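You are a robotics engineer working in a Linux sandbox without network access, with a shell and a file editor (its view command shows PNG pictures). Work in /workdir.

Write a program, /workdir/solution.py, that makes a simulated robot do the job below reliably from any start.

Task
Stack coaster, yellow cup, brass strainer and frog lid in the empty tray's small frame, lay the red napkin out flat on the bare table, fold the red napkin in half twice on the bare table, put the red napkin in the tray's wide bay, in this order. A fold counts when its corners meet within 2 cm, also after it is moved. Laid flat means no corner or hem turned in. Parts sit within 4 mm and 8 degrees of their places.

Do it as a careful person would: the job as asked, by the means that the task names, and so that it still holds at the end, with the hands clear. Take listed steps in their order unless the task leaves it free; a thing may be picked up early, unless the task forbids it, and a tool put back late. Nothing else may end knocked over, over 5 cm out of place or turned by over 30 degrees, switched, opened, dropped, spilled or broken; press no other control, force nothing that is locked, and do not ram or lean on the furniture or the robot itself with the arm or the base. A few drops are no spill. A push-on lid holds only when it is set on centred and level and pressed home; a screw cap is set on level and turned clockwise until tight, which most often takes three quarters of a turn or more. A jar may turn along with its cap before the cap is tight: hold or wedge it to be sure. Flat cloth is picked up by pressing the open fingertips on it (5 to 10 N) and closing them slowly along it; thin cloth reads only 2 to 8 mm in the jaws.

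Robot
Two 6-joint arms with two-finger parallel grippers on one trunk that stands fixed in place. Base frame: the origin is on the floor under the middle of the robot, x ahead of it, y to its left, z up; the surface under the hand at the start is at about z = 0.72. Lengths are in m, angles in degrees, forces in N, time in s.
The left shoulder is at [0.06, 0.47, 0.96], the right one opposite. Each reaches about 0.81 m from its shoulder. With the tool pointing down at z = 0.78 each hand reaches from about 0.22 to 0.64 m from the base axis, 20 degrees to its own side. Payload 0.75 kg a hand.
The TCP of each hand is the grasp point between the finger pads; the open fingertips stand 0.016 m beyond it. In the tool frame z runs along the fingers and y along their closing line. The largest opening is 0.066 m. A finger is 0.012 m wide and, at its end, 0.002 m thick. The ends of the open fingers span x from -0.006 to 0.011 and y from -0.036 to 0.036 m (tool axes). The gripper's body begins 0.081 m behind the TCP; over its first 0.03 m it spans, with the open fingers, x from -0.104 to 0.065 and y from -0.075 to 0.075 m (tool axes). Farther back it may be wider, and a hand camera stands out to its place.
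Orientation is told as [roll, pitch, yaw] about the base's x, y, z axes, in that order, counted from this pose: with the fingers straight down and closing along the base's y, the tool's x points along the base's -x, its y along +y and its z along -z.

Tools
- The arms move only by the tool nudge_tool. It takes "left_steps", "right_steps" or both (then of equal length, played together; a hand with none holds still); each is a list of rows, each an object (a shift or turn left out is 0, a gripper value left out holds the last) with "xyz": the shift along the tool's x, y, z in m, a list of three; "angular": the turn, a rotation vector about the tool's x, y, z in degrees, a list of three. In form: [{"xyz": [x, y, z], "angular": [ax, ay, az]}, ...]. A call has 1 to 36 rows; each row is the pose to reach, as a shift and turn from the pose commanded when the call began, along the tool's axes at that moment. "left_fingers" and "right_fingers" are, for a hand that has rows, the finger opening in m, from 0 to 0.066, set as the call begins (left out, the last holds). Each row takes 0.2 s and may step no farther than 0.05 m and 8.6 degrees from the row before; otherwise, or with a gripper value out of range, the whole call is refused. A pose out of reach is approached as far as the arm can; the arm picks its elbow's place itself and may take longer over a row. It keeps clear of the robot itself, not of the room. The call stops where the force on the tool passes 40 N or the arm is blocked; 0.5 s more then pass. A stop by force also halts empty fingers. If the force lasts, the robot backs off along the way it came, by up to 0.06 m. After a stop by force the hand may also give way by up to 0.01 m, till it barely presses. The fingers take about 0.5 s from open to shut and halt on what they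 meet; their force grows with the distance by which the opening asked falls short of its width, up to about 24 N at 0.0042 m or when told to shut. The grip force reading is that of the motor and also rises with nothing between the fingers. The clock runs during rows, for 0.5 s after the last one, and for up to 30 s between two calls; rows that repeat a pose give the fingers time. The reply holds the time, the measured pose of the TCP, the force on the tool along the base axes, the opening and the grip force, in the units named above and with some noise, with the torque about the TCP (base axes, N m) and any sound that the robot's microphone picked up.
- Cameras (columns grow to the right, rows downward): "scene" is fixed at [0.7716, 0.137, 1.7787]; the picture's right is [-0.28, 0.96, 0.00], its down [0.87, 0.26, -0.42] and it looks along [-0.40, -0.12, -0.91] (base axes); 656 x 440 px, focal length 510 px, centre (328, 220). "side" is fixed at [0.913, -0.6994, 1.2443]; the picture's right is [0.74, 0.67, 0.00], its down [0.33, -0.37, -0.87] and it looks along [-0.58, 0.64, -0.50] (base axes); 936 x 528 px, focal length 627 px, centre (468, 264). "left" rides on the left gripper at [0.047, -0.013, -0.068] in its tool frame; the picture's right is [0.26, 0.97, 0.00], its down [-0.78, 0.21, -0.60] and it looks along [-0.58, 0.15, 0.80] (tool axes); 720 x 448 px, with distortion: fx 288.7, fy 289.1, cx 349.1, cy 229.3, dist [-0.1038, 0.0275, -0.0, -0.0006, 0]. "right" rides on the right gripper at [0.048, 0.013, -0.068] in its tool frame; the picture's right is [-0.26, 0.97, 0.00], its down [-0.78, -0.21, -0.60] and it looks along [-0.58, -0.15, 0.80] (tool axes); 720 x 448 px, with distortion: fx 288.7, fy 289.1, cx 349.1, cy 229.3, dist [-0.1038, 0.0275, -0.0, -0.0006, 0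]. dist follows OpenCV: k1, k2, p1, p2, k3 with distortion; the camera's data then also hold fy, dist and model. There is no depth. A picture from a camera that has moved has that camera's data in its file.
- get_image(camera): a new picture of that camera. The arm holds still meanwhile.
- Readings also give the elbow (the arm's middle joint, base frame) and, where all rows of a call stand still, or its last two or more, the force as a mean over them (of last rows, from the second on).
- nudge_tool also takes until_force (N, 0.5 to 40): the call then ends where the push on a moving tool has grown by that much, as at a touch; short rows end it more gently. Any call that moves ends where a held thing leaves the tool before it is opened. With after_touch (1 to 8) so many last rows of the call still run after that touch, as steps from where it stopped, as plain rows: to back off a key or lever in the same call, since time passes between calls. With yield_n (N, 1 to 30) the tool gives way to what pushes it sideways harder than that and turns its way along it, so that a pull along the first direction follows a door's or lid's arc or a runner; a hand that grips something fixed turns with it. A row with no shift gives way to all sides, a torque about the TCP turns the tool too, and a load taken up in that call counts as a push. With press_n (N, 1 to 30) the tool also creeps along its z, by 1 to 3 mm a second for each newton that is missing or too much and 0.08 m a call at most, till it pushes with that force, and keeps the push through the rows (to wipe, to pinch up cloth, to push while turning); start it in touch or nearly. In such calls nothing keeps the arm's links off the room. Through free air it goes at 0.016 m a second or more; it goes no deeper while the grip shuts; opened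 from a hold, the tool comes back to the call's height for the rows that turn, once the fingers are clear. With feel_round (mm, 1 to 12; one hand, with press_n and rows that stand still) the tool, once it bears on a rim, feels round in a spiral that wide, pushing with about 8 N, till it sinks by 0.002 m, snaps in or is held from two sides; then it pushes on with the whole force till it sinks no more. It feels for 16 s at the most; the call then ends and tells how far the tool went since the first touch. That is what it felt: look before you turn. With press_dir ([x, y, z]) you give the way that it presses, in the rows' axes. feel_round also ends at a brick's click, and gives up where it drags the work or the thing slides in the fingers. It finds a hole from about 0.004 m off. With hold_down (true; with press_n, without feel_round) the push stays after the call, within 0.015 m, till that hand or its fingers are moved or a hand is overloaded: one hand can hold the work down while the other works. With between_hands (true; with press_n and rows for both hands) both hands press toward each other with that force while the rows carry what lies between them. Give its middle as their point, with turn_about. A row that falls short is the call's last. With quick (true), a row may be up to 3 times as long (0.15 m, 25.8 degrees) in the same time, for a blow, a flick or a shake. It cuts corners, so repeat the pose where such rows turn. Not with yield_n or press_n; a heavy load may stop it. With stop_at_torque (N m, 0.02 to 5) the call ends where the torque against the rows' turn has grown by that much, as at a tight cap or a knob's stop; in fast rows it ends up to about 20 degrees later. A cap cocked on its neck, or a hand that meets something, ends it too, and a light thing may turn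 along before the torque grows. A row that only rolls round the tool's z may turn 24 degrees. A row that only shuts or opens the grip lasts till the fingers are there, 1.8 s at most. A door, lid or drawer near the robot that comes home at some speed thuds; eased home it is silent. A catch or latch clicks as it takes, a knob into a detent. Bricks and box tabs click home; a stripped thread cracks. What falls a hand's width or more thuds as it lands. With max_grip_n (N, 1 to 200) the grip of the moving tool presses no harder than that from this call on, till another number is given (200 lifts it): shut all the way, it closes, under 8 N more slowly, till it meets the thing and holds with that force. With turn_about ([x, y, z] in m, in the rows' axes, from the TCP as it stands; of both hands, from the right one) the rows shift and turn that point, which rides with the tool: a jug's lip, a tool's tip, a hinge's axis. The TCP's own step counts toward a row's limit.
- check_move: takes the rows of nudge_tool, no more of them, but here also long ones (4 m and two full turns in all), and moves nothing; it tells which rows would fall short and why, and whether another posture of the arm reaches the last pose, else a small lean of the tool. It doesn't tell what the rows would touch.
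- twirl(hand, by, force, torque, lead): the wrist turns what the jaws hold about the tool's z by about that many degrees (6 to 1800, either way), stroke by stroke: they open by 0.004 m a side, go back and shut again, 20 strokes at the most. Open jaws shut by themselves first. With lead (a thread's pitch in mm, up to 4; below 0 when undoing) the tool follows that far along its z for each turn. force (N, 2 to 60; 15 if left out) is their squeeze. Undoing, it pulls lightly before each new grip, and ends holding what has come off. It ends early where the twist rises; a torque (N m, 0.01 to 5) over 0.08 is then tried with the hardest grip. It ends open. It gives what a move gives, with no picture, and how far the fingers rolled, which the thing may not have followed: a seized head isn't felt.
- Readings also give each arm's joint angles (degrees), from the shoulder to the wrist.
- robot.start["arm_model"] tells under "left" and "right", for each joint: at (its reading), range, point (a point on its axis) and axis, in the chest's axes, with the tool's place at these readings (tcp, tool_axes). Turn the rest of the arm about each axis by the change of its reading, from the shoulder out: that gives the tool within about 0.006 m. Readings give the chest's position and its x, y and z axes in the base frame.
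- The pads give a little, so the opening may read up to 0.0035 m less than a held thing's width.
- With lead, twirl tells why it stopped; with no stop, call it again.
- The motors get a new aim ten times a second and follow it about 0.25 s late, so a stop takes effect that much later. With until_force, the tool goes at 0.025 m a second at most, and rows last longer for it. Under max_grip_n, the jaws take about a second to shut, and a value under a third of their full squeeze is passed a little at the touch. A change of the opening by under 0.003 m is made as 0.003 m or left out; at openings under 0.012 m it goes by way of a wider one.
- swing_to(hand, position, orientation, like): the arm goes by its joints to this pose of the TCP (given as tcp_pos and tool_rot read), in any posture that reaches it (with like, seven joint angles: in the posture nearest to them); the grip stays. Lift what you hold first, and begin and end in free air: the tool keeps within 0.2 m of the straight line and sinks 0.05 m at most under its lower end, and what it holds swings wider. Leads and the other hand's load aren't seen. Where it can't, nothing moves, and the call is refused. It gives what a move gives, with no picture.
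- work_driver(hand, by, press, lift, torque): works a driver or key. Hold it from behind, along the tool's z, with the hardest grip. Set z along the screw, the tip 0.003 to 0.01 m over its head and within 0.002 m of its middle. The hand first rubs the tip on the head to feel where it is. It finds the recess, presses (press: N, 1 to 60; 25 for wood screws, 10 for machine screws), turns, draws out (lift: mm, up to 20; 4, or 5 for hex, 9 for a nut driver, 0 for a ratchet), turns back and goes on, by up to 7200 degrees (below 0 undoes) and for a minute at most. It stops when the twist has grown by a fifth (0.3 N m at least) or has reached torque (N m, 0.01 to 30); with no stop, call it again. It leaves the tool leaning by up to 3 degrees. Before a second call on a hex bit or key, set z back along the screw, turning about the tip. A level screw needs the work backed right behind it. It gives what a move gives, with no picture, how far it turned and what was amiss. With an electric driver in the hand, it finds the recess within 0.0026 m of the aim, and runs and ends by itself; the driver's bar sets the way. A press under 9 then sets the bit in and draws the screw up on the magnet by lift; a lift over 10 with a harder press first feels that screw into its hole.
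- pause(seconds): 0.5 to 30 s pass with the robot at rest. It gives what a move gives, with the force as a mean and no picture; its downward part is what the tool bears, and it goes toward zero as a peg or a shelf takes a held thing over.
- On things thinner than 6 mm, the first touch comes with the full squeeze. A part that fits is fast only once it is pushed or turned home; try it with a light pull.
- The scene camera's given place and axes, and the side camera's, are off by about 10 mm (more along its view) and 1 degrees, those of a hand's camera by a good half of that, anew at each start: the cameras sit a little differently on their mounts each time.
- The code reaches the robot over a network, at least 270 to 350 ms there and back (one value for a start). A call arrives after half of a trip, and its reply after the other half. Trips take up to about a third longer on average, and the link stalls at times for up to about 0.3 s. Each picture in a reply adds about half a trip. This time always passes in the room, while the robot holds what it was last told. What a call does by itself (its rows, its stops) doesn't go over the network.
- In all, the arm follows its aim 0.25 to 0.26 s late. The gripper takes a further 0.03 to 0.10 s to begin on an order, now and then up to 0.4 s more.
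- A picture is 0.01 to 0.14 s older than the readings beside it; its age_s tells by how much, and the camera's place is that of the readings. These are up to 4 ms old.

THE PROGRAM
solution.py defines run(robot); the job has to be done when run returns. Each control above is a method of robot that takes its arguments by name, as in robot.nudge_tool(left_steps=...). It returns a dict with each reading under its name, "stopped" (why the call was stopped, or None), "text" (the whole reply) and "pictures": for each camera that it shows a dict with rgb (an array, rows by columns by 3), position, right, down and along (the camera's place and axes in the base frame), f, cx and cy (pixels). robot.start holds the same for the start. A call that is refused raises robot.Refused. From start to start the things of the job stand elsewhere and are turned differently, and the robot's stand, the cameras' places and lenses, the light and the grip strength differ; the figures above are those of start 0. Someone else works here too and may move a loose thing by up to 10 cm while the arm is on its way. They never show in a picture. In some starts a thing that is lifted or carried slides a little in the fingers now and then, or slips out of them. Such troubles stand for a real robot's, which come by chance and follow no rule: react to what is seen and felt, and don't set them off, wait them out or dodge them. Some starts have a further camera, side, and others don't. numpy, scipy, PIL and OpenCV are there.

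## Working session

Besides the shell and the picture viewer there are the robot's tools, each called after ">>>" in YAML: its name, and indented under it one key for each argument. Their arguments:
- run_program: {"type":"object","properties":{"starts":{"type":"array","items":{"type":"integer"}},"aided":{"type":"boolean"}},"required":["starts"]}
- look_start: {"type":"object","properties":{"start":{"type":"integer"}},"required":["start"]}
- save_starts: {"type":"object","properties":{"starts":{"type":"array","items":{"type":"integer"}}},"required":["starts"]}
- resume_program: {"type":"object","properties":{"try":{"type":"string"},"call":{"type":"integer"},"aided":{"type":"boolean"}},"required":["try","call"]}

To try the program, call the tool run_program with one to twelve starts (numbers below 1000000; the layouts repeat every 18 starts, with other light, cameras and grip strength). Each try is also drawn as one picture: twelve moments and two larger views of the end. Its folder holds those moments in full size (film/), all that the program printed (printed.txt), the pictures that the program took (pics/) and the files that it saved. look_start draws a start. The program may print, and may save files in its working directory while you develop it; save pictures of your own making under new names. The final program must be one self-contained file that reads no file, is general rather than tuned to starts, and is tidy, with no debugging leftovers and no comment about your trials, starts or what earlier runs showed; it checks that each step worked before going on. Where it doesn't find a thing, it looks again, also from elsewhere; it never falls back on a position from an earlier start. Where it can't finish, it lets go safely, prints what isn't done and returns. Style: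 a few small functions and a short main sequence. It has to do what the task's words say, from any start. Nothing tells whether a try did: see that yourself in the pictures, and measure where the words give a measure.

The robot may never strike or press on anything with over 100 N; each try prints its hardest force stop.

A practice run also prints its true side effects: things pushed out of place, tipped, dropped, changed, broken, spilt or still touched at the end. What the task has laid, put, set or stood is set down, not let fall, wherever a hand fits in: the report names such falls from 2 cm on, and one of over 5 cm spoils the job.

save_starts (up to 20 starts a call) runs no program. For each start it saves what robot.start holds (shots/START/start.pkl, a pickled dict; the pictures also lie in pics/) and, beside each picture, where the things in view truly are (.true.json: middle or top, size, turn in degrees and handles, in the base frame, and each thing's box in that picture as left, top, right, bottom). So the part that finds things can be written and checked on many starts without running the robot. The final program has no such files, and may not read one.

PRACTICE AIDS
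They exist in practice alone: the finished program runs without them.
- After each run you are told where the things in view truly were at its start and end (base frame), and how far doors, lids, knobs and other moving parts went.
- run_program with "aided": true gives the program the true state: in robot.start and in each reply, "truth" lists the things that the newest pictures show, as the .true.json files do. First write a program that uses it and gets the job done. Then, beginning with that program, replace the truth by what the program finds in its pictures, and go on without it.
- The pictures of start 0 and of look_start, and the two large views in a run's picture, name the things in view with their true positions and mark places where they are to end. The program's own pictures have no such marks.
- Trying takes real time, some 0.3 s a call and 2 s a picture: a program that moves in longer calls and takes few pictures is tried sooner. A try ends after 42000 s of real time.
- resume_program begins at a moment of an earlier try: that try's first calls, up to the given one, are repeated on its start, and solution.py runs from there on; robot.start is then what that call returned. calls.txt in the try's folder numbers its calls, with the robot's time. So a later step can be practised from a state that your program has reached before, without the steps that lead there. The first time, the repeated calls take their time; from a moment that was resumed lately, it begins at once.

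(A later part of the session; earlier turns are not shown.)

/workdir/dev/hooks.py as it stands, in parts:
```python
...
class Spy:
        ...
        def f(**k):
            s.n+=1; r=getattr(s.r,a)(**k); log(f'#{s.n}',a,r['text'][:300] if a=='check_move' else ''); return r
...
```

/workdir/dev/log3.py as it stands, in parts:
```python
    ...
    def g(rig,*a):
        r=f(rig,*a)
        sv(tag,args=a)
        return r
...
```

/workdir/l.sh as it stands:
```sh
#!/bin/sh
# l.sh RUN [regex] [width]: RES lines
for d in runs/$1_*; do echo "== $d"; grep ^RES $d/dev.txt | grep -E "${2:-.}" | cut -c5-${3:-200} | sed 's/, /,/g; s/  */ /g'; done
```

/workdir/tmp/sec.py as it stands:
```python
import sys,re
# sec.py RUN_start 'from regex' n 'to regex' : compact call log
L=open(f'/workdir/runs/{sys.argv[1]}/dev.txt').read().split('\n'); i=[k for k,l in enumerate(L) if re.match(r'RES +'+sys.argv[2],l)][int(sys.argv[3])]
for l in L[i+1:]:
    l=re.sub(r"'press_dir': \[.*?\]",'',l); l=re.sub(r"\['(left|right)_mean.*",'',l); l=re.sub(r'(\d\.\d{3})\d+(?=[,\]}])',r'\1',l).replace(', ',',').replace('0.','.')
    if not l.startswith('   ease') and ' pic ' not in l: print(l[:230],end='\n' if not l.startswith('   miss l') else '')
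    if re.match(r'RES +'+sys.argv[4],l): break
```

```bash
cd /workdir; for r in 203_start86 204_start91 208_start119 213_start138 215_start161; do echo $r; grep -E '^(DRAW|PINCH)' runs/$r/solution.py; done;  diff <(sed -n '/^def carried/,/^# -* the second/p' runs/204_start91/solution.py) <(sed -n '/^def carried/,/^# -* the second/p' runs/216_start181/solution.py);  for d in runs/203_start{79,80,82,86,88} runs/204_start{90,91,106} runs/208_start119; do echo $d; grep -E '^RES +(pinch |down|F1)' $d/dev.txt | cut -c5-150; done; ./l.sh 216 '^RES +down' 150;  ./l.sh 215 '^RES +down' 150
```

```text
203_start86
204_start91
208_start119
213_start138
PINCH, PRESS = 0.033, 8      # finger opening and force with which the pinch begins
DRAW = [(.21, .15, 10), (.21, .125, 10), (.16, .095, 10), (.11, .08, 15), (.055, .055, 25), (0, .02, 35)]
215_start161
PINCH, PRESS = 0.033, 8      # finger opening and force with which the pinch begins
DRAW = [(.21, .15, 10), (.21, .125, 10), (.16, .095, 10), (.11, .08, 15), (.055, .055, 25), (0, .02, 35)]
8,9c8,9
< def draw_stations(held, end, way):
<     return [carried(held, end + [ahead, 0, height], 0, tilt) for ahead, height, tilt in way]
---
> def draw_stations(held, end):
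>     return [carried(held, end + [ahead, 0, height], 0, tilt) for ahead, height, tilt in DRAW]
12,13c12,23
< def easiest_end(rig, held, way, ends):
<     """Of these ends of a draw, each with a cost, the one for which the hands have to turn aside least."""
---
> def draw_ends(rig):
>     """Points where the draw can end, each with a cost: best with a gap to the dish, and in reach of the left hand."""
>     x = max(rig.room.edge + .016, .305)
>     low, high = lane(rig.room, x, SIDE / 2 + .012)
>     ends = [at_height([x + ahead, aside], 0)
>             for aside in np.linspace(max(low, -.1), max(min(high, .12), low), 13) for ahead in (0, .012, .025)]
>     return [(abs(end[1] - max(.045, low + .07)) + abs(end[0] - .33) + 4 * max(norm((end - rig.left.shoulder)[:2]) - .55, 0), end)
>             for end in ends]
> 
> 
> def easiest_end(rig, held):
>     """The end of the draw for which the hands have to turn aside least."""
15c25
<         stations = fill(draw_stations(held, option[1], way), 0.04, 12)
---
>         stations = fill(draw_stations(held, option[1]), 0.04, 12)
20c30
<     return min(ends, key=cost)[1]
---
>     return min(draw_ends(rig), key=cost)[1]
23c33
< def draw_down(rig, way, ends, pull=0.0):
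---
> def draw_down(rig, slack):
26,27c36,37
<     held = {arm: shifted(arm.pose, unit(line) * pull * side) for arm, side in zip(rig.arms, (1, -1))}
<     (ahead, height, tilt), yaw, end = way[0], wrap(heading(line) - 90), easiest_end(rig, held, way, ends)
---
>     held = {arm: shifted(arm.pose, unit(line) * slack * side / 2) for arm, side in zip(rig.arms, (1, -1))}
>     (ahead, height, tilt), yaw, end = DRAW[0], wrap(heading(line) - 90), easiest_end(rig, held)
33,34c43,44
<     DBG('over', end)
<     rig.steer(*draw_stations(held, end, way[1:]), give=RIDGE, speed=0.06)
---
>     DBG('hang')
>     rig.steer(*draw_stations(held, end)[1:], give=RIDGE, speed=0.06)
41,48d50
< def draw_ends(room):
<     """Points where the draw can end, each with its distance from the best place, which leaves a gap to the dish."""
<     x = max(room.edge + .016, .33)
<     low, high = lane(room, x, SIDE / 2 + .012)
<     return [(abs(aside - max(.045, low + .07)) + ahead, at_height([x + ahead, aside], 0))
<             for aside in np.linspace(max(low, -.1), max(min(high, .12), low), 13) for ahead in (0, .02)]
< 
< 
50,51c52,54
<     """Folds the flat napkin in half, to one side of the robot's middle."""
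<     if not pinch_middle(rig, [Pinch(corners, P.get('b1', -.002), .012, 15, .009) for corners in ((0, 3), (1, 2))], .04, 8):
---
>     """Folds the flat napkin in half. True if it then lies as a neat strip."""
>     length = pinch_middle(rig)
>     if not length:
53c56
<     draw_down(rig, FIRST_DRAW, draw_ends(rig.room), .007)
---
>     draw_down(rig, np.clip(P.get('taut', .266) - length, .01, .03))
runs/203_start79
pinch [6.6, 2.0] hand [-1, 1] moved [12, -15, 16, -29] now [-124, 122, -118, 104]
pinch [1.6, 2.0] hand [0, 1] moved [14, -25, 23, -6] now [-121, 111, -105, 122]
pinch [8.6, 8.6] hand [-1, 2] moved [3, -15, 2, -7] now [-123, 111, -123, 117]
pinch [9.0, 6.6] hand [0, 2] moved [7, -18, 7, -8] now [-124, 115, -120, 117]
 down [0.33  0.026] [258] ['hd-92 t44>38', 'hd90 t20>64'] [0.0086, 0.002]
F1 True T-B left [-5, 14, 8] right [10, 13, 4]
runs/203_start80
pinch [6.8, 5.8] hand [-1, 1] moved [17, -19, 8, -13] now [-117, 118, -130, 117]
 down [0.33 0.03] [243] ['hd-92 t16>-41', 'hd-269 t37>20'] [0.0018, 0.0018]
F1 True T-B left [-1, -7, 5] right [3, -7, 3]
runs/203_start82
pinch [1.7, 1.7] hand [-3, 0] moved [5, -14, 15, -15] now [-124, 120, -123, 119]
 down [ 0.33  -0.069] [246] ['hd-92 t37>-0', 'hd-270 t15>60'] [0.0017, 0.0017]
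F1 True T-B left [3, 12, 5] right [5, 13, 9]
runs/203_start86
pinch [8.0, 5.7] hand [0, -1] moved [15, -15, 12, -17] now [-122, 122, -123, 117]
 down [0.33  0.085] [240] ['hd-91 t14>-62', 'hd90 t39>25'] [0.0018, 0.0018]
F1 True T-B left [2, 10, 6] right [2, 7, 2]
runs/203_start88
pinch [2.2, 1.8] hand [1, 0] moved [10, -13, 11, -28] now [-122, 119, -121, 106]
pinch [7.5, 2.0] hand [1, 1] moved [13, -12, 8, 0] now [-118, 119, -117, 126]
pinch [2.0, 2.0] hand [2, 1] moved [12, -18, 21, -26] now [-123, 114, -112, 107]
pinch [1.8, 2.4] hand [2, 1] moved [14, -14, 13, -6] now [-119, 117, -109, 118]
 down [ 0.33 -0.07] [243] ['hd-91 t41>-21', 'hd-269 t14>58'] [0.0018, 0.0022]
F1 True T-B left [9, -11, 9] right [0, -4, 4]
runs/204_start90
pinch [1.8, 6.4] hand [0, 1] moved [12, -17, 16, -14] now [-120, 116, -123, 122]
 down [0.33  0.029] [241] ['hd-93 t28>-16', 'hd-269 t37>21'] [0.0018, 0.0014]
F1 True T-B left [-6, -12, 11] right [3, -1, 5]
runs/204_start91
pinch [7.9, 4.1] hand [-1, 0] moved [8, -15, 17, -14] now [-124, 118, -124, 121]
 down [0.33  0.027] [245] ['hd-90 t36>-9', 'hd-269 t36>20'] [0.0019, 0.0019]
F1 True T-B left [1, -9, 4] right [6, -4, 2]
runs/204_start106
pinch [1.5, 7.4] hand [1, 1] moved [13, -16, 15, -16] now [-121, 118, -119, 125]
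 down [ 0.33  -0.071] [244] ['hd-90 t39>-22', 'hd-268 t14>61'] [0.0015, 0.0015]
F1 True T-B left [-2, -7, 7] right [6, -1, 1]
runs/208_start119
pinch [1.9, 1.9] hand [0, 2] moved [12, -12, 18, -18] now [-121, 127, -122, 119]
pinch [2.3, 1.9] hand [-2, 3] moved [10, -15, 9, -8] now [-121, 125, -121, 122]
 down [0.33 0.12] [257] ['hd-93 t41>32', 'hd89 t40>30'] [0.0019, 0.0019]
F1 True T-B left [5, 4, 0] right [2, 10, 5]
== runs/216_start174
== runs/216_start175
 down [0.305 0.12 ] [242] ['hd-90 t15>-76','hd-270 t31>31'] [0.0016,0.0018]
== runs/216_start176
== runs/216_start177
 down [0.331 0.075] [240] ['hd-91 t14>-34','hd-269 t39>26'] [0.0022,0.0017]
== runs/216_start178
 down [ 0.305 -0.028] [244] ['hd-94 t28>-19','hd-269 t15>54'] [0.0021,0.0017]
== runs/216_start179
 down [0.33 0.039] [241] ['hd-92 t16>-32','hd-269 t37>21'] [0.0,0.0019]
== runs/216_start180
 down [0.33 0.026] [247] ['hd-90 t36>-9','hd-269 t37>20'] [0.0019,0.0019]
== runs/216_start181
 down [0.33 0.031] [261] ['hd-91 t37>16','hd-268 t35>21'] [0.0016,0.0019]
== runs/216_start182
== runs/216_start183
== runs/216_start184
 down [0.33 0.031] [239] ['hd-93 t40>-13','hd-268 t35>24'] [0.0018,0.0016]
== runs/216_start185
 down [0.33 0.053] [234] ['hd-91 t17>-59','hd-269 t39>25'] [0.0018,0.0016]
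== runs/215_start141
== runs/215_start156
== runs/215_start157
 down [0.33 0.114] [240] ['hd-92 t13>-37','hd-270 t39>26'] [0.0015,0.0017]
== runs/215_start158
 down [0.33 0.08] [241] ['hd-91 t16>-62','hd88 t39>26'] [0.0019,0.0021]
== runs/215_start159
== runs/215_start160
 down [ 0.305 -0.023] [242] ['hd-94 t29>-20','hd-270 t15>50'] [0.0019,0.0015]
== runs/215_start161
 down [0.33 0.028] [241] ['hd-91 t17>-58','hd-268 t37>21'] [0.0019,0.0019]
== runs/215_start162
 down [0.317 0.023] [239] ['hd-91 t16>-50','hd-270 t38>20'] [0.0017,0.0017]
== runs/215_start163
 down [0.33 0.027] [260] ['hd-91 t38>25','hd89 t21>67'] [0.0013,0.0018]
== runs/215_start164
 down [0.372 0.049] [240] ['hd-91 t18>-51','hd89 t35>24'] [0.0015,0.0019]
== runs/215_start166
 down [0.33 0.03] [261] ['hd-90 t37>17','hd-269 t31>23'] [0.0012,0.0019]
== runs/215_start173
 down [0.33 0.12] [244] ['hd-93 t12>-25','hd88 t39>25'] [0.002,0.0017]
```

```bash
cd /workdir; cat > tmp/st3.py <<'E'
import sys,glob,re,ast
import numpy as np
lo=int(sys.argv[1])
def arrs(l): return [np.array(ast.literal_eval(s)) for s in re.findall(r'\[\[.*?\]\]|\[[-\d., e]+\]',l)]
print('run   inhand x  bite ear | bottom x y (mean; far axes) | hand-bottom x y z | top-bottom x: held, opened, wiped | tip x opened, wiped | final y')
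for d in sorted(glob.glob('runs/*')):
    n=int(d.split('/')[1].split('_')[0])
    if n<lo: continue
    try: L=open(d+'/dev.txt').read().split('\n')
    except: continue
    k=[i for i,l in enumerate(L) if l.startswith('RES F2')]
    if not k: continue
    L=L[:k[0]]; g=lambda e:[l for l in L if re.match('RES +'+e,l)]
    try:
        t=arrs(g('taken')[-1]); f=arrs(g('far')[-1]); o1,o2=[arrs(l) for l in g('off')[-2:]]
    except Exception as e: continue
    b=f[1][:2].mean(0); h=f[2][1]-b
    print('%-8s %4d %4d  %3d %3d | %3d %3d | %3d %3d %3d | %4d %4d %4d | %3d %3d | %3d'%(d[5:].replace('_start',' '),*t[1][:,0],t[2][1],t[2][3],-b[1],b[0],-h[1],h[0],f[2][1][2],-(f[1][2:].mean(0)-b)[1],o1[1][2:,0].mean(),o2[1][2:,0].mean(),o1[2][0],o2[2][0],o2[1][2:,1].mean()),t[1][:,2],'span',t[2][2],(f[2][0]-f[2][1]),re.findall(r"'(.*?)'",g('far')[-1]))
E
python3 tmp/st3.py 206
```

```text
run   inhand x  bite ear | bottom x y (mean; far axes) | hand-bottom x y z | top-bottom x: held, opened, wiped | tip x opened, wiped | final y
206 86    -13  -17   24  20 |  -3  -4 | -20 -49  17 |  -13  -17    2 | -21 -19 |  -3 [-32 -36] span 92 [28 95  6] ['hd47 t32>-33', 'hd0 t16>51']
208 119    -7  -11   17  17 |   1  -4 | -20 -46  16 |  -16   -6   -6 |   0   1 | -31 [-20 -26] span 109 [ 25 108   5] ['hd46 t27>-30', 'hd1 t18>48']
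208 120     3   -9   16  20 |  -8  -1 |  -7 -52  16 |  -41  -43  -42 |  -6  -4 | -20 [-23 -12] span 101 [ 28 105   5] ['hd46 t31>-28', 'hd1 t20>46']
209 86    -12  -12   25  38 |  -2  -5 | -23 -50  12 |  -22  -21   -8 | -24 -19 |  -7 [-31 -36] span 97 [30 92  5] ['hd49 t32>-31', 'hd1 t19>44']
210 86    -17  -15   22  34 |   0  -7 | -14 -38  14 |  -10    0    9 | -14 -10 |   7 [-29 -35] span 90 [25 85  3] ['hd46 t35>-27', 'hd0 t22>47']
212 86    -15  -17   25  36 |  -3  -4 | -19 -48  12 |  -13   -9   -3 | -19 -17 |   3 [-28 -33] span 97 [31 93  5] ['hd48 t32>-30', 'hd1 t19>44']
213 135   -10  -19   21  34 |  10  -9 | -26 -36  13 |  -14  -19  -21 | -23 -21 |   9 [ -3 -30] span 94 [24 93  4] ['hd48 t30>-36', 'hd-0 t15>51']
213 137   -14  -14   17  32 | -14 -11 |   1 -32  15 |    6   10   22 |   4   6 |   6 [-15 -34] span 116 [ 20 113   3] ['hd48 t27>-27', 'hd3 t25>44']
213 138   -13  -14   16  28 |  -3  -4 | -10 -33  17 |   -6   -2    8 |  -1  -3 |   5 [-23 -30] span 95 [17 90  0] ['hd41 t36>-20', 'hd6 t38>55']
213 139    19   -9   19  34 |  -4   0 | -10 -43  16 |  -66  -61  -59 | -10 -11 |  -4 [-28 -34] span 92 [20 91  1] ['hd48 t32>-29', 'hd0 t18>45']
213 143   -14  -10   21  31 | -10  -2 |  -7 -41  14 |   -2   -2    7 |  -7  -5 |   2 [-24 -32] span 110 [ 20 109   2] ['hd50 t32>-35', 'hd-0 t15>48']
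214 146   -20  -17   20  32 |   5  -3 | -25 -36  13 |  -11   -1   -1 | -25  -4 | -16 [ -6 -27] span 91 [20 84  3] ['hd42 t35>-23', 'hd2 t29>52']
215 157   -14  -15   21  32 | -19  12 |   3 -55  15 |    8   10   18 |   5   8 | -12 [-33 -22] span 91 [23 89  0] ['hd45 t35>-26', 'hd1 t24>48']
215 158    -5  -21   25  37 | -13  -8 |  -8 -42  12 |   -9   -9    1 |  -9 -11 |   3 [-32 -38] span 86 [28 84  5] ['hd46 t35>-28', 'hd-0 t20>49']
215 160   -13  -15   19  31 | -17   1 |  -1 -41  14 |    7    8   20 |   6   6 |  -2 [-29 -19] span 105 [24 98  4] ['hd35 t33>-29', 'hd0 t15>48']
215 161   -16  -22   23  34 |  -7   5 | -12 -50  14 |   -2   -2    8 | -11 -12 |  -2 [-25 -27] span 91 [24 89  3] ['hd48 t33>-32', 'hd0 t18>46']
215 162   -14  -13   21  36 |  -5   0 | -13 -45  13 |   -8   -3   -2 | -12 -12 |   1 [-26 -34] span 104 [ 26 101   2] ['hd49 t32>-33', 'hd0 t15>48']
215 163   -10  -12   21  34 |  -6  -1 |  -9 -45  14 |   -3   -3    0 |  -9 -10 |   2 [-30 -32] span 107 [ 24 105   3] ['hd49 t32>-34', 'hd-0 t16>49']
215 164   -17  -23   21  36 | -20 -13 |  -5 -25  14 |   -2    5    6 |  26  26 |   9 [-28 -32] span 93 [16 79  5] ['hd44 t36>-24', 'hd3 t30>51']
215 166     3  -11   17  35 | -12   2 |  -7 -44  11 |  -10   -7   -7 |  22  19 |   0 [-30 -34] span 91 [22 80  6] ['hd50 t32>-34', 'hd0 t15>51']
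215 173   -18  -17   21  31 |   0   5 | -17 -45  18 |   -7   -4    5 |  -9  -8 |   2 [-24 -27] span 101 [19 98 -2] ['hd44 t30>-23', 'hd2 t29>52']
216 175    -7  -15   22  36 |   2   1 | -21 -47  13 |  -18  -24  -11 | -19 -17 |  -2 [-27 -36] span 99 [26 96  2] ['hd49 t30>-32', 'hd-0 t15>48']
216 177    -3  -15   19  30 | -20  17 |   6 -59  14 |  -26  -24  -24 |   6   3 | -74 [ -4 -23] span 97 [20 94  3] ['hd49 t32>-33', 'hd0 t15>49']
216 178   -12   -1   17  16 |  -8   2 |  15 -183 111 |   17   35   35 |  29  32 | -222 [ -6 -23] span 100 [-52  77 -63] ['hd-86 t46>-50', 'hd14 t47>75']
216 179   -15  -21   20  25 | -81 -73 |  64  33  13 |   77   90   93 |  67  69 |  55 [-12 -17] span 94 [18 92  4] ['hd39 t37>-20', 'hd3 t32>46']
216 180   -15  -11   21  32 |  -2  -3 | -14 -39  15 |  -10  -18  -19 |  -7  -5 |  11 [-28 -34] span 108 [ 22 106   1] ['hd49 t32>-33', 'hd0 t17>45']
216 181   -11  -12   21  31 |  -7  -2 |  -9 -39  15 |   -2   -7   -1 |  -4  -5 |   9 [-23 -29] span 106 [ 21 103   3] ['hd49 t32>-33', 'hd0 t15>48']
216 184   -11   21   21  30 | -21 -11 |   4 -31  14 |  -15  -17  -12 |   6   5 | -32 [-32 -43] span 120 [ 22 118   4] ['hd49 t32>-35', 'hd0 t16>50']
216 185    -5   -7   24  33 | -17  -3 |  -2 -42  13 |   -1    1    5 |   0  -3 |   0 [-21 -39] span 85 [26 83  2] ['hd49 t33>-33', 'hd-1 t14>52']
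```

```bash
cd /workdir; for s in 174 175 177 178 179 180 181 182 184; do echo == $s; grep -E '^RES +(P |close|sweep|spread|release|curled)' runs/216_start$s/dev.txt | head -6| cut -c5-200 | sed 's/, /,/g'; done; python3 tmp/ov.py 216 '174 175 177 178 179 180 181 182 184' '3' 330
```

```text
== 174
P {'lay': 8,'pics': 0,'tilt': 6,'cl': 35,'back': 25}
 close [('l',1,[-2,1,2],40),('r',2,[-4,-2,2],101)]
 sweep True [('l',0.003,'hd40 t35>40',[-3,1,-1],[[16,1,-18]]),('r',0.0019,'hd-259 t35>101',[5,-1,-3],[[16,-2,-19]])]
 spread [257. 260. 257. 270.] [380. 358.] [1,24,29,3] (0.86,0.749) 0.121 [0.0019,0.0019]
 curled False
 release hd-45 t13>141 [13] [21,5,-16] [249. 252. 254. 271.] [379. 346.]
== 175
P {'lay': 8,'pics': 0,'tilt': 6,'cl': 10,'back': 45}
 close [('l',1,[-3,0,2],23),('r',2,[-3,-2,2],99)]
 sweep True [('l',0.0016,'hd23 t10>23',[1,-2,-1],[[16,-1,-4]]),('r',0.0016,'hd-261 t30>99',[3,-1,-1],[[16,-1,-16]])]
 spread [264. 257. 262. 270.] [382. 363.] [2,20,25,1] (0.86,0.745) 0.121 [0.0014,0.0016]
 curled False
 release hd-45 t35>134 [8] [10,2,-14] [256. 249. 262. 270.] [383. 349.]
== 177
P {'lay': 8,'pics': 0,'tilt': 6,'cl': 10,'back': 0}
 close [('l',1,[-2,0,2],30),('r',2,[-2,-1,2],113)]
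 sweep True [('l',0.0065,'hd30 t10>30',[-2,2,-1],[[18,-2,-3]]),('r',0.0018,'hd-252 t25>108',[1,1,-2],[[20,-3,-8]])]
 spread [267. 260. 263. 262.] [383. 361.] [2,5,17,10] (0.87,0.744) 0.121 [0.0018,0.0018]
 curled False
 release hd-45 t11>-47 [12] [17,1,5] [268. 260. 264. 262.] [384. 361.]
== 178
P {'lay': 8,'pics': 0,'tilt': 6,'cl': 10,'back': 45}
 close [('l',1,[-2,1,2],19),('r',2,[-3,-3,2],100)]
 sweep True [('l',0.0018,'hd19 t10>19',[0,0,-1],[[18,1,-3]]),('r',0.0018,'hd-260 t15>100',[1,0,-1],[[14,-1,-19]])]
 spread [269. 260. 262. 273.] [385. 367.] [5,10,26,2] (0.87,0.746) 0.121 [0.0018,0.0017]
 curled False
 release hd-45 t25>138 [16] [19,0,-2] [265. 255. 261. 274.] [384. 361.]
== 179
P {'lay': 8,'pics': 0,'tilt': 6,'cl': 10,'back': 45}
 close [('l',1,[-2,0,2],11),('r',2,[-2,-1,2],93)]
 sweep True [('l',0.0019,'hd11 t10>11',[1,-1,0],[[9,-1,0]]),('r',0.0024,'hd-267 t20>93',[1,0,-2],[[18,-3,-24]])]
 spread [260. 255. 250. 273.] [380. 354.] [3,12,29,3] (0.83,0.749) 0.121 [0.0019,0.0024]
 curled False
 release hd-45 t33>137 [15] [11,3,-4] [255. 250. 250. 275.] [381. 346.]
== 180
P {'lay': 8,'pics': 0,'tilt': 6,'cl': 35,'back': 25}
 close [('l',1,[-2,1,1],15),('r',2,[-1,-1,2],92)]
 sweep True [('l',0.0016,'hd15 t30>15',[-1,-2,1],[[18,-5,-12]]),('r',0.0016,'hd-268 t10>92',[1,-1,-1],[[10,-1,-2]])]
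 spread [260. 266. 263. 274.] [385. 367.] [6,22,12,4] (0.9,0.742) 0.121 [0.0016,0.0016]
 curled False
 release hd-44 t14>138 [15] [19,6,-15] [253. 259. 263. 274.] [385. 357.]
== 181
P {'lay': 8,'pics': 0,'tilt': 6,'cl': 10,'back': 45}
 close [('l',1,[2,0,2],-15),('r',2,[3,-1,2],125)]
 sweep True [('l',0.0022,'hd-15 t10>-15',[0,-1,-1],[[18,-8,-3]]),('r',0.0016,'hd-235 t10>125',[0,0,-1],[[6,1,0]])]
 spread [269. 256. 267. 273.] [386. 367.] [5,2,11,4] (0.91,0.741) 0.121 [0.0022,0.0016]
 curled False
 release hd-45 t35>136 [6] [19,-6,1] [268. 253. 266. 273.] [386. 363.]
== 182
P {'lay': 8,'pics': 0,'tilt': 6,'cl': 10,'back': 0}
 close [('l',1,[1,-2,2],7),('r',2,[2,1,2],93)]
 sweep True [('l',0.0018,'hd7 t10>7',[2,0,-1],[[20,0,-3]]),('r',0.002,'hd-267 t30>93',[3,-1,-2],[[20,4,-17]])]
 spread [263. 259. 262. 272.] [384. 363.] [6,9,27,1] (0.87,0.747) 0.121 [0.0018,0.002]
 curled False
 release hd-45 t11>-48 [12] [20,0,-1] [264. 259. 262. 272.] [384. 363.]
== 184
P {'lay': 8,'pics': 0,'tilt': 6,'cl': 10,'back': 0}
 close [('l',1,[0,1,2],15),('r',2,[2,-1,2],102)]
 sweep True [('l',0.0018,'hd15 t10>15',[-1,-1,-1],[[19,-1,-4]]),('r',0.0018,'hd-258 t20>102',[0,-1,-2],[[17,4,-14]])]
 spread [269. 259. 258. 273.] [382. 366.] [4,19,22,1] (0.87,0.743) 0.121 [0.0016,0.0018]
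 curled False
 release hd-45 t11>-49 [12] [14,0,-9] [269. 260. 259. 273.] [383. 366.]
```

View /workdir/tmp/v.png

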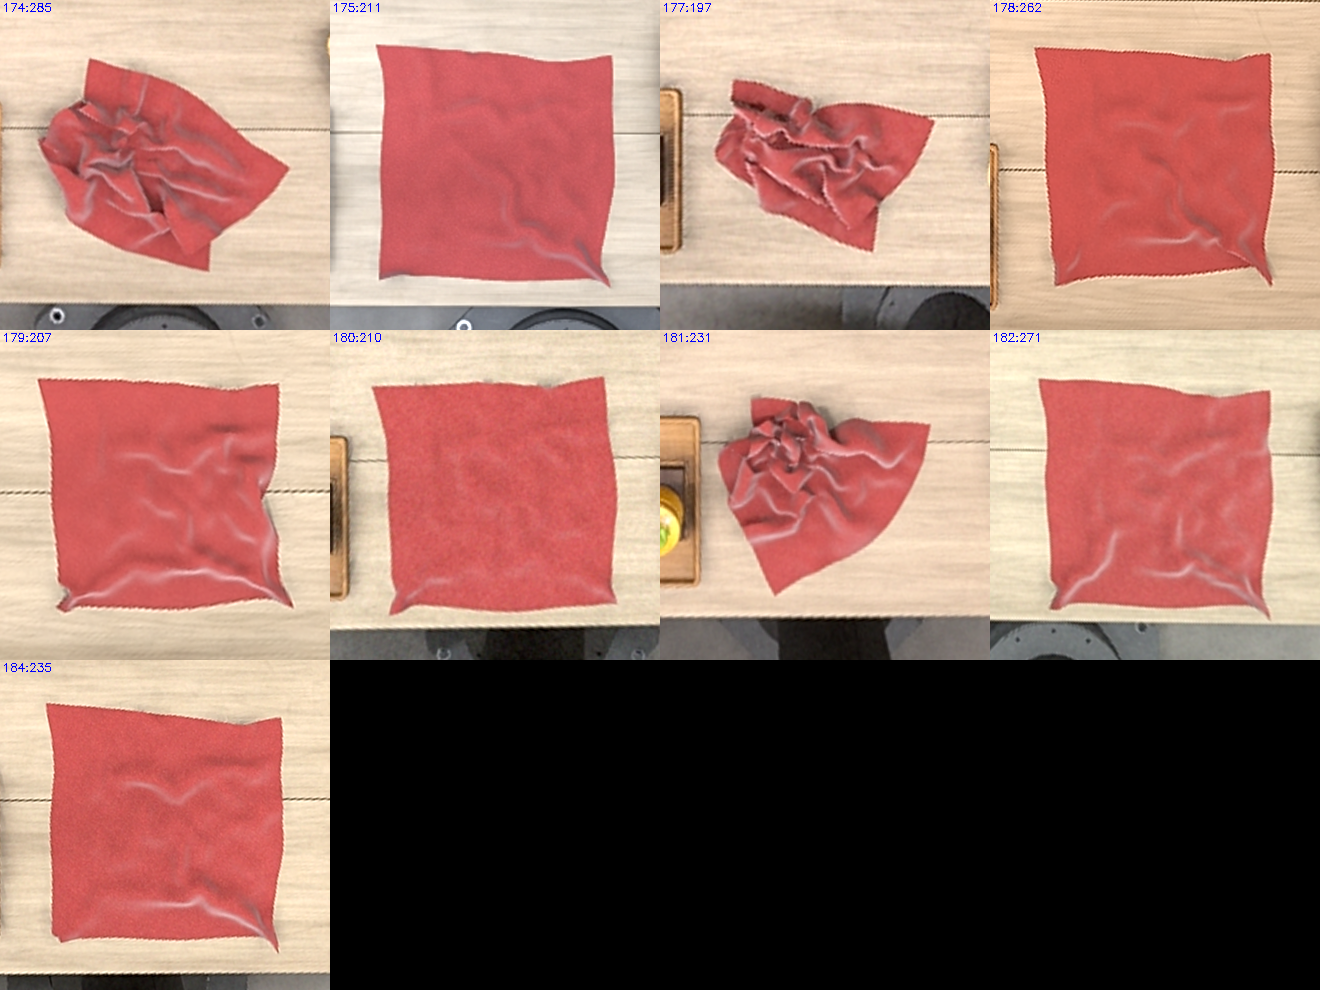

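```bash
cd /workdir; python3 tmp/sec.py 216_start179 before 0 hang | cut -c1-210 | tail -22; python3 tmp/sec.py 216_start182 before 1 drawn | cut -c1-210 | tail -22
```

```text
   miss r [ .2 -1.3 -1.5]
#220 t=438.2 rt=713 3 {'press_n': 8,} r:[.405,-.109,.740][1.3,-15.3,88.3] F[.5,-1.1,11.6] w.0325  
RES   land r [2,0,2] -.2
RES   st [[-1,1],[2,0]]
#221 t=44.3 rt=720 3 {'press_n': 8,,'left_fingers': .025,'right_fingers': .025} l:[.400,.121,.737][-1.2,-13.2,-88.5] F[.6,.3,1.9] w.0253 r:[.405,-.108,.741][1.5,-15.3,88.5] F[-3.1,-2.5,1.4] w.023  
RES   st [[-1,2],[1,1]]
#222 t=441.8 rt=725 3 {'press_n': 8,,'left_fingers': .017,'right_fingers': .017} l:[.400,.121,.737][-1.3,-13.2,-88.4] F[-1.5,.9,9.3] w.0158 r:[.405,-.108,.741][1.4,-15.5,88.6] F[-3.2,-4.0,11.9] w.0172  
RES   st [[0,2],[1,0]]
#223 t=447.7 rt=752 1 {'left_fingers': .0,'right_fingers': .0} l:[.400,.121,.737][-1.4,-13.3,-88.4] F[.5,-.7,1.3] w.0073 r:[.406,-.107,.740][1.3,-15.5,88.6] F[2.6,.3,12.1] w.002  
RES  tilts [.0,-.1,.2,.1] [-.0,-.2,.0,-.1]
RES pinch [7.3,2.0] hand [2,1] moved [14,-11,10,-14] now [-107,124,-120,126]
RES  drawn l [8,11]
RES  drawn r [9,13]
#226 t=459.9 rt=820 2 {} l:[.392,.137,.756][-2.7,-11.7,-88.4] F[-2.2,1.9,1.1] w.0 r:[.402,-.121,.762][2.1,-14.4,88.6] F[-2.4,-2.3,.1] w.0019 stopped in row 2 (left hand): the held thing left the tool; the comma
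   miss l [ -8.7   6.2 -11.7]   miss r [-4.8 -3.4 -8.7]
#227 t=461.1 rt=824 1 {} l:[.397,.132,.767][-1.6,-13.1,-88.4] F[-.2,-.5,-6.3] w.0 r:[.410,-.116,.774][1.0,-16.0,88.6] F[1.1,.3,-6.3] w.0019  
   miss l [-3.2  1.2 -.1]   miss r [4.2 1.1 3.2]
#228 t=463.8 rt=833 9 {} l:[.402,.132,.881][-1.0,-12.8,-88.0] F[.0,-.7,-4.7] w.0 r:[.404,-.118,.886][1.2,-15.5,88.8] F[.8,2.2,-5.0] w.0019  
   miss l [ .2  .2 -.2]   miss r [-1.  -.1  . ]
#229 t=467.3 rt=844 11 {} l:[.537,.167,.886][8.5,-13.4,-91.7] F[-11.1,6.2,-.2] w.0 r:[.536,-.081,.892][-8.8,-15.6,9.3] F[-2.4,-1.5,.6] w.0019  
   miss l [-.7 -.2  .5]   miss r [ .9 -.4  1.1]
RES  hang T-B [[191,116],[4,12]] y [-214,-98,-32,-20] x [-194,-3,56,60] z [1,3,44,45] [244]
#298 t=551.5 rt=834 1 {} l:[.476,.124,.769][.8,-13.6,-92.3] F[-7.8,5.5,3.2] w.033  
   miss l [ 1.2 -.   .2]#299 t=553.2 rt=836 4 {} l:[.475,.124,.739][.5,-13.3,-92.4] F[-7.0,5.5,3.1] w.033  
   miss l [-.   .6  .2]#300 t=554.6 rt=840 3 {'press_n': 8,} l:[.475,.123,.737][.5,-13.8,-92.4] F[-6.2,5.1,1.1] w.0328  
RES   land l [0,1,2] -.2
#301 t=555.7 rt=844 1 {} r:[.484,-.109,.773][.2,-13.5,92.1] F[1.7,2.2,3.0] w.0334  
   miss r [ .6 -.6  3.2]
#302 t=557.6 rt=850 5 {} r:[.484,-.110,.739][.8,-13.2,92.0] F[-8.6,-6.0,3.6] w.0334  
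   miss r [ 1.  -1.  -.1]
#303 t=559.6 rt=856 3 {'press_n': 8,} r:[.483,-.110,.737][1.1,-13.3,91.8] F[-5.0,-5.0,8.6] w.0323  
RES   land r [2,-1,2] .3
RES   st [[-1,1],[2,-1]]
#304 t=561.8 rt=864 3 {'press_n': 8,,'left_fingers': .025,'right_fingers': .025} l:[.477,.122,.737][.8,-13.9,-92.3] F[-.6,1.6,1.5] w.0253 r:[.485,-.109,.737][.8,-13.6,91.9] F[-7.3,-5.9,9.4] w.0251  
RES   st [[-1,2],[1,-2]]
#305 t=563.7 rt=870 3 {'press_n': 8,,'left_fingers': .017,'right_fingers': .017} l:[.477,.123,.737][.8,-13.9,-92.4] F[-1.5,.8,9.6] w.0156 r:[.486,-.109,.737][1.0,-13.9,91.8] F[-1.1,-2.3,11.2] w.015  
RES   st [[-1,2],[1,-3]]
#306 t=569.6 rt=892 1 {'left_fingers': .0,'right_fingers': .0} l:[.476,.123,.737][.6,-13.8,-92.2] F[-1.6,.4,1.4] w.0062 r:[.487,-.109,.736][.8,-14.1,91.5] F[3.5,2.3,1.4] w.0  
RES  tilts [.4,-.1,.1,.1] [-.1,.3,.0,.2]
RES pinch [6.2,.0] hand [2,4] moved [9,0,-12,-7] now [-106,130,-145,124]
RES  drawn l [12,-1]
```

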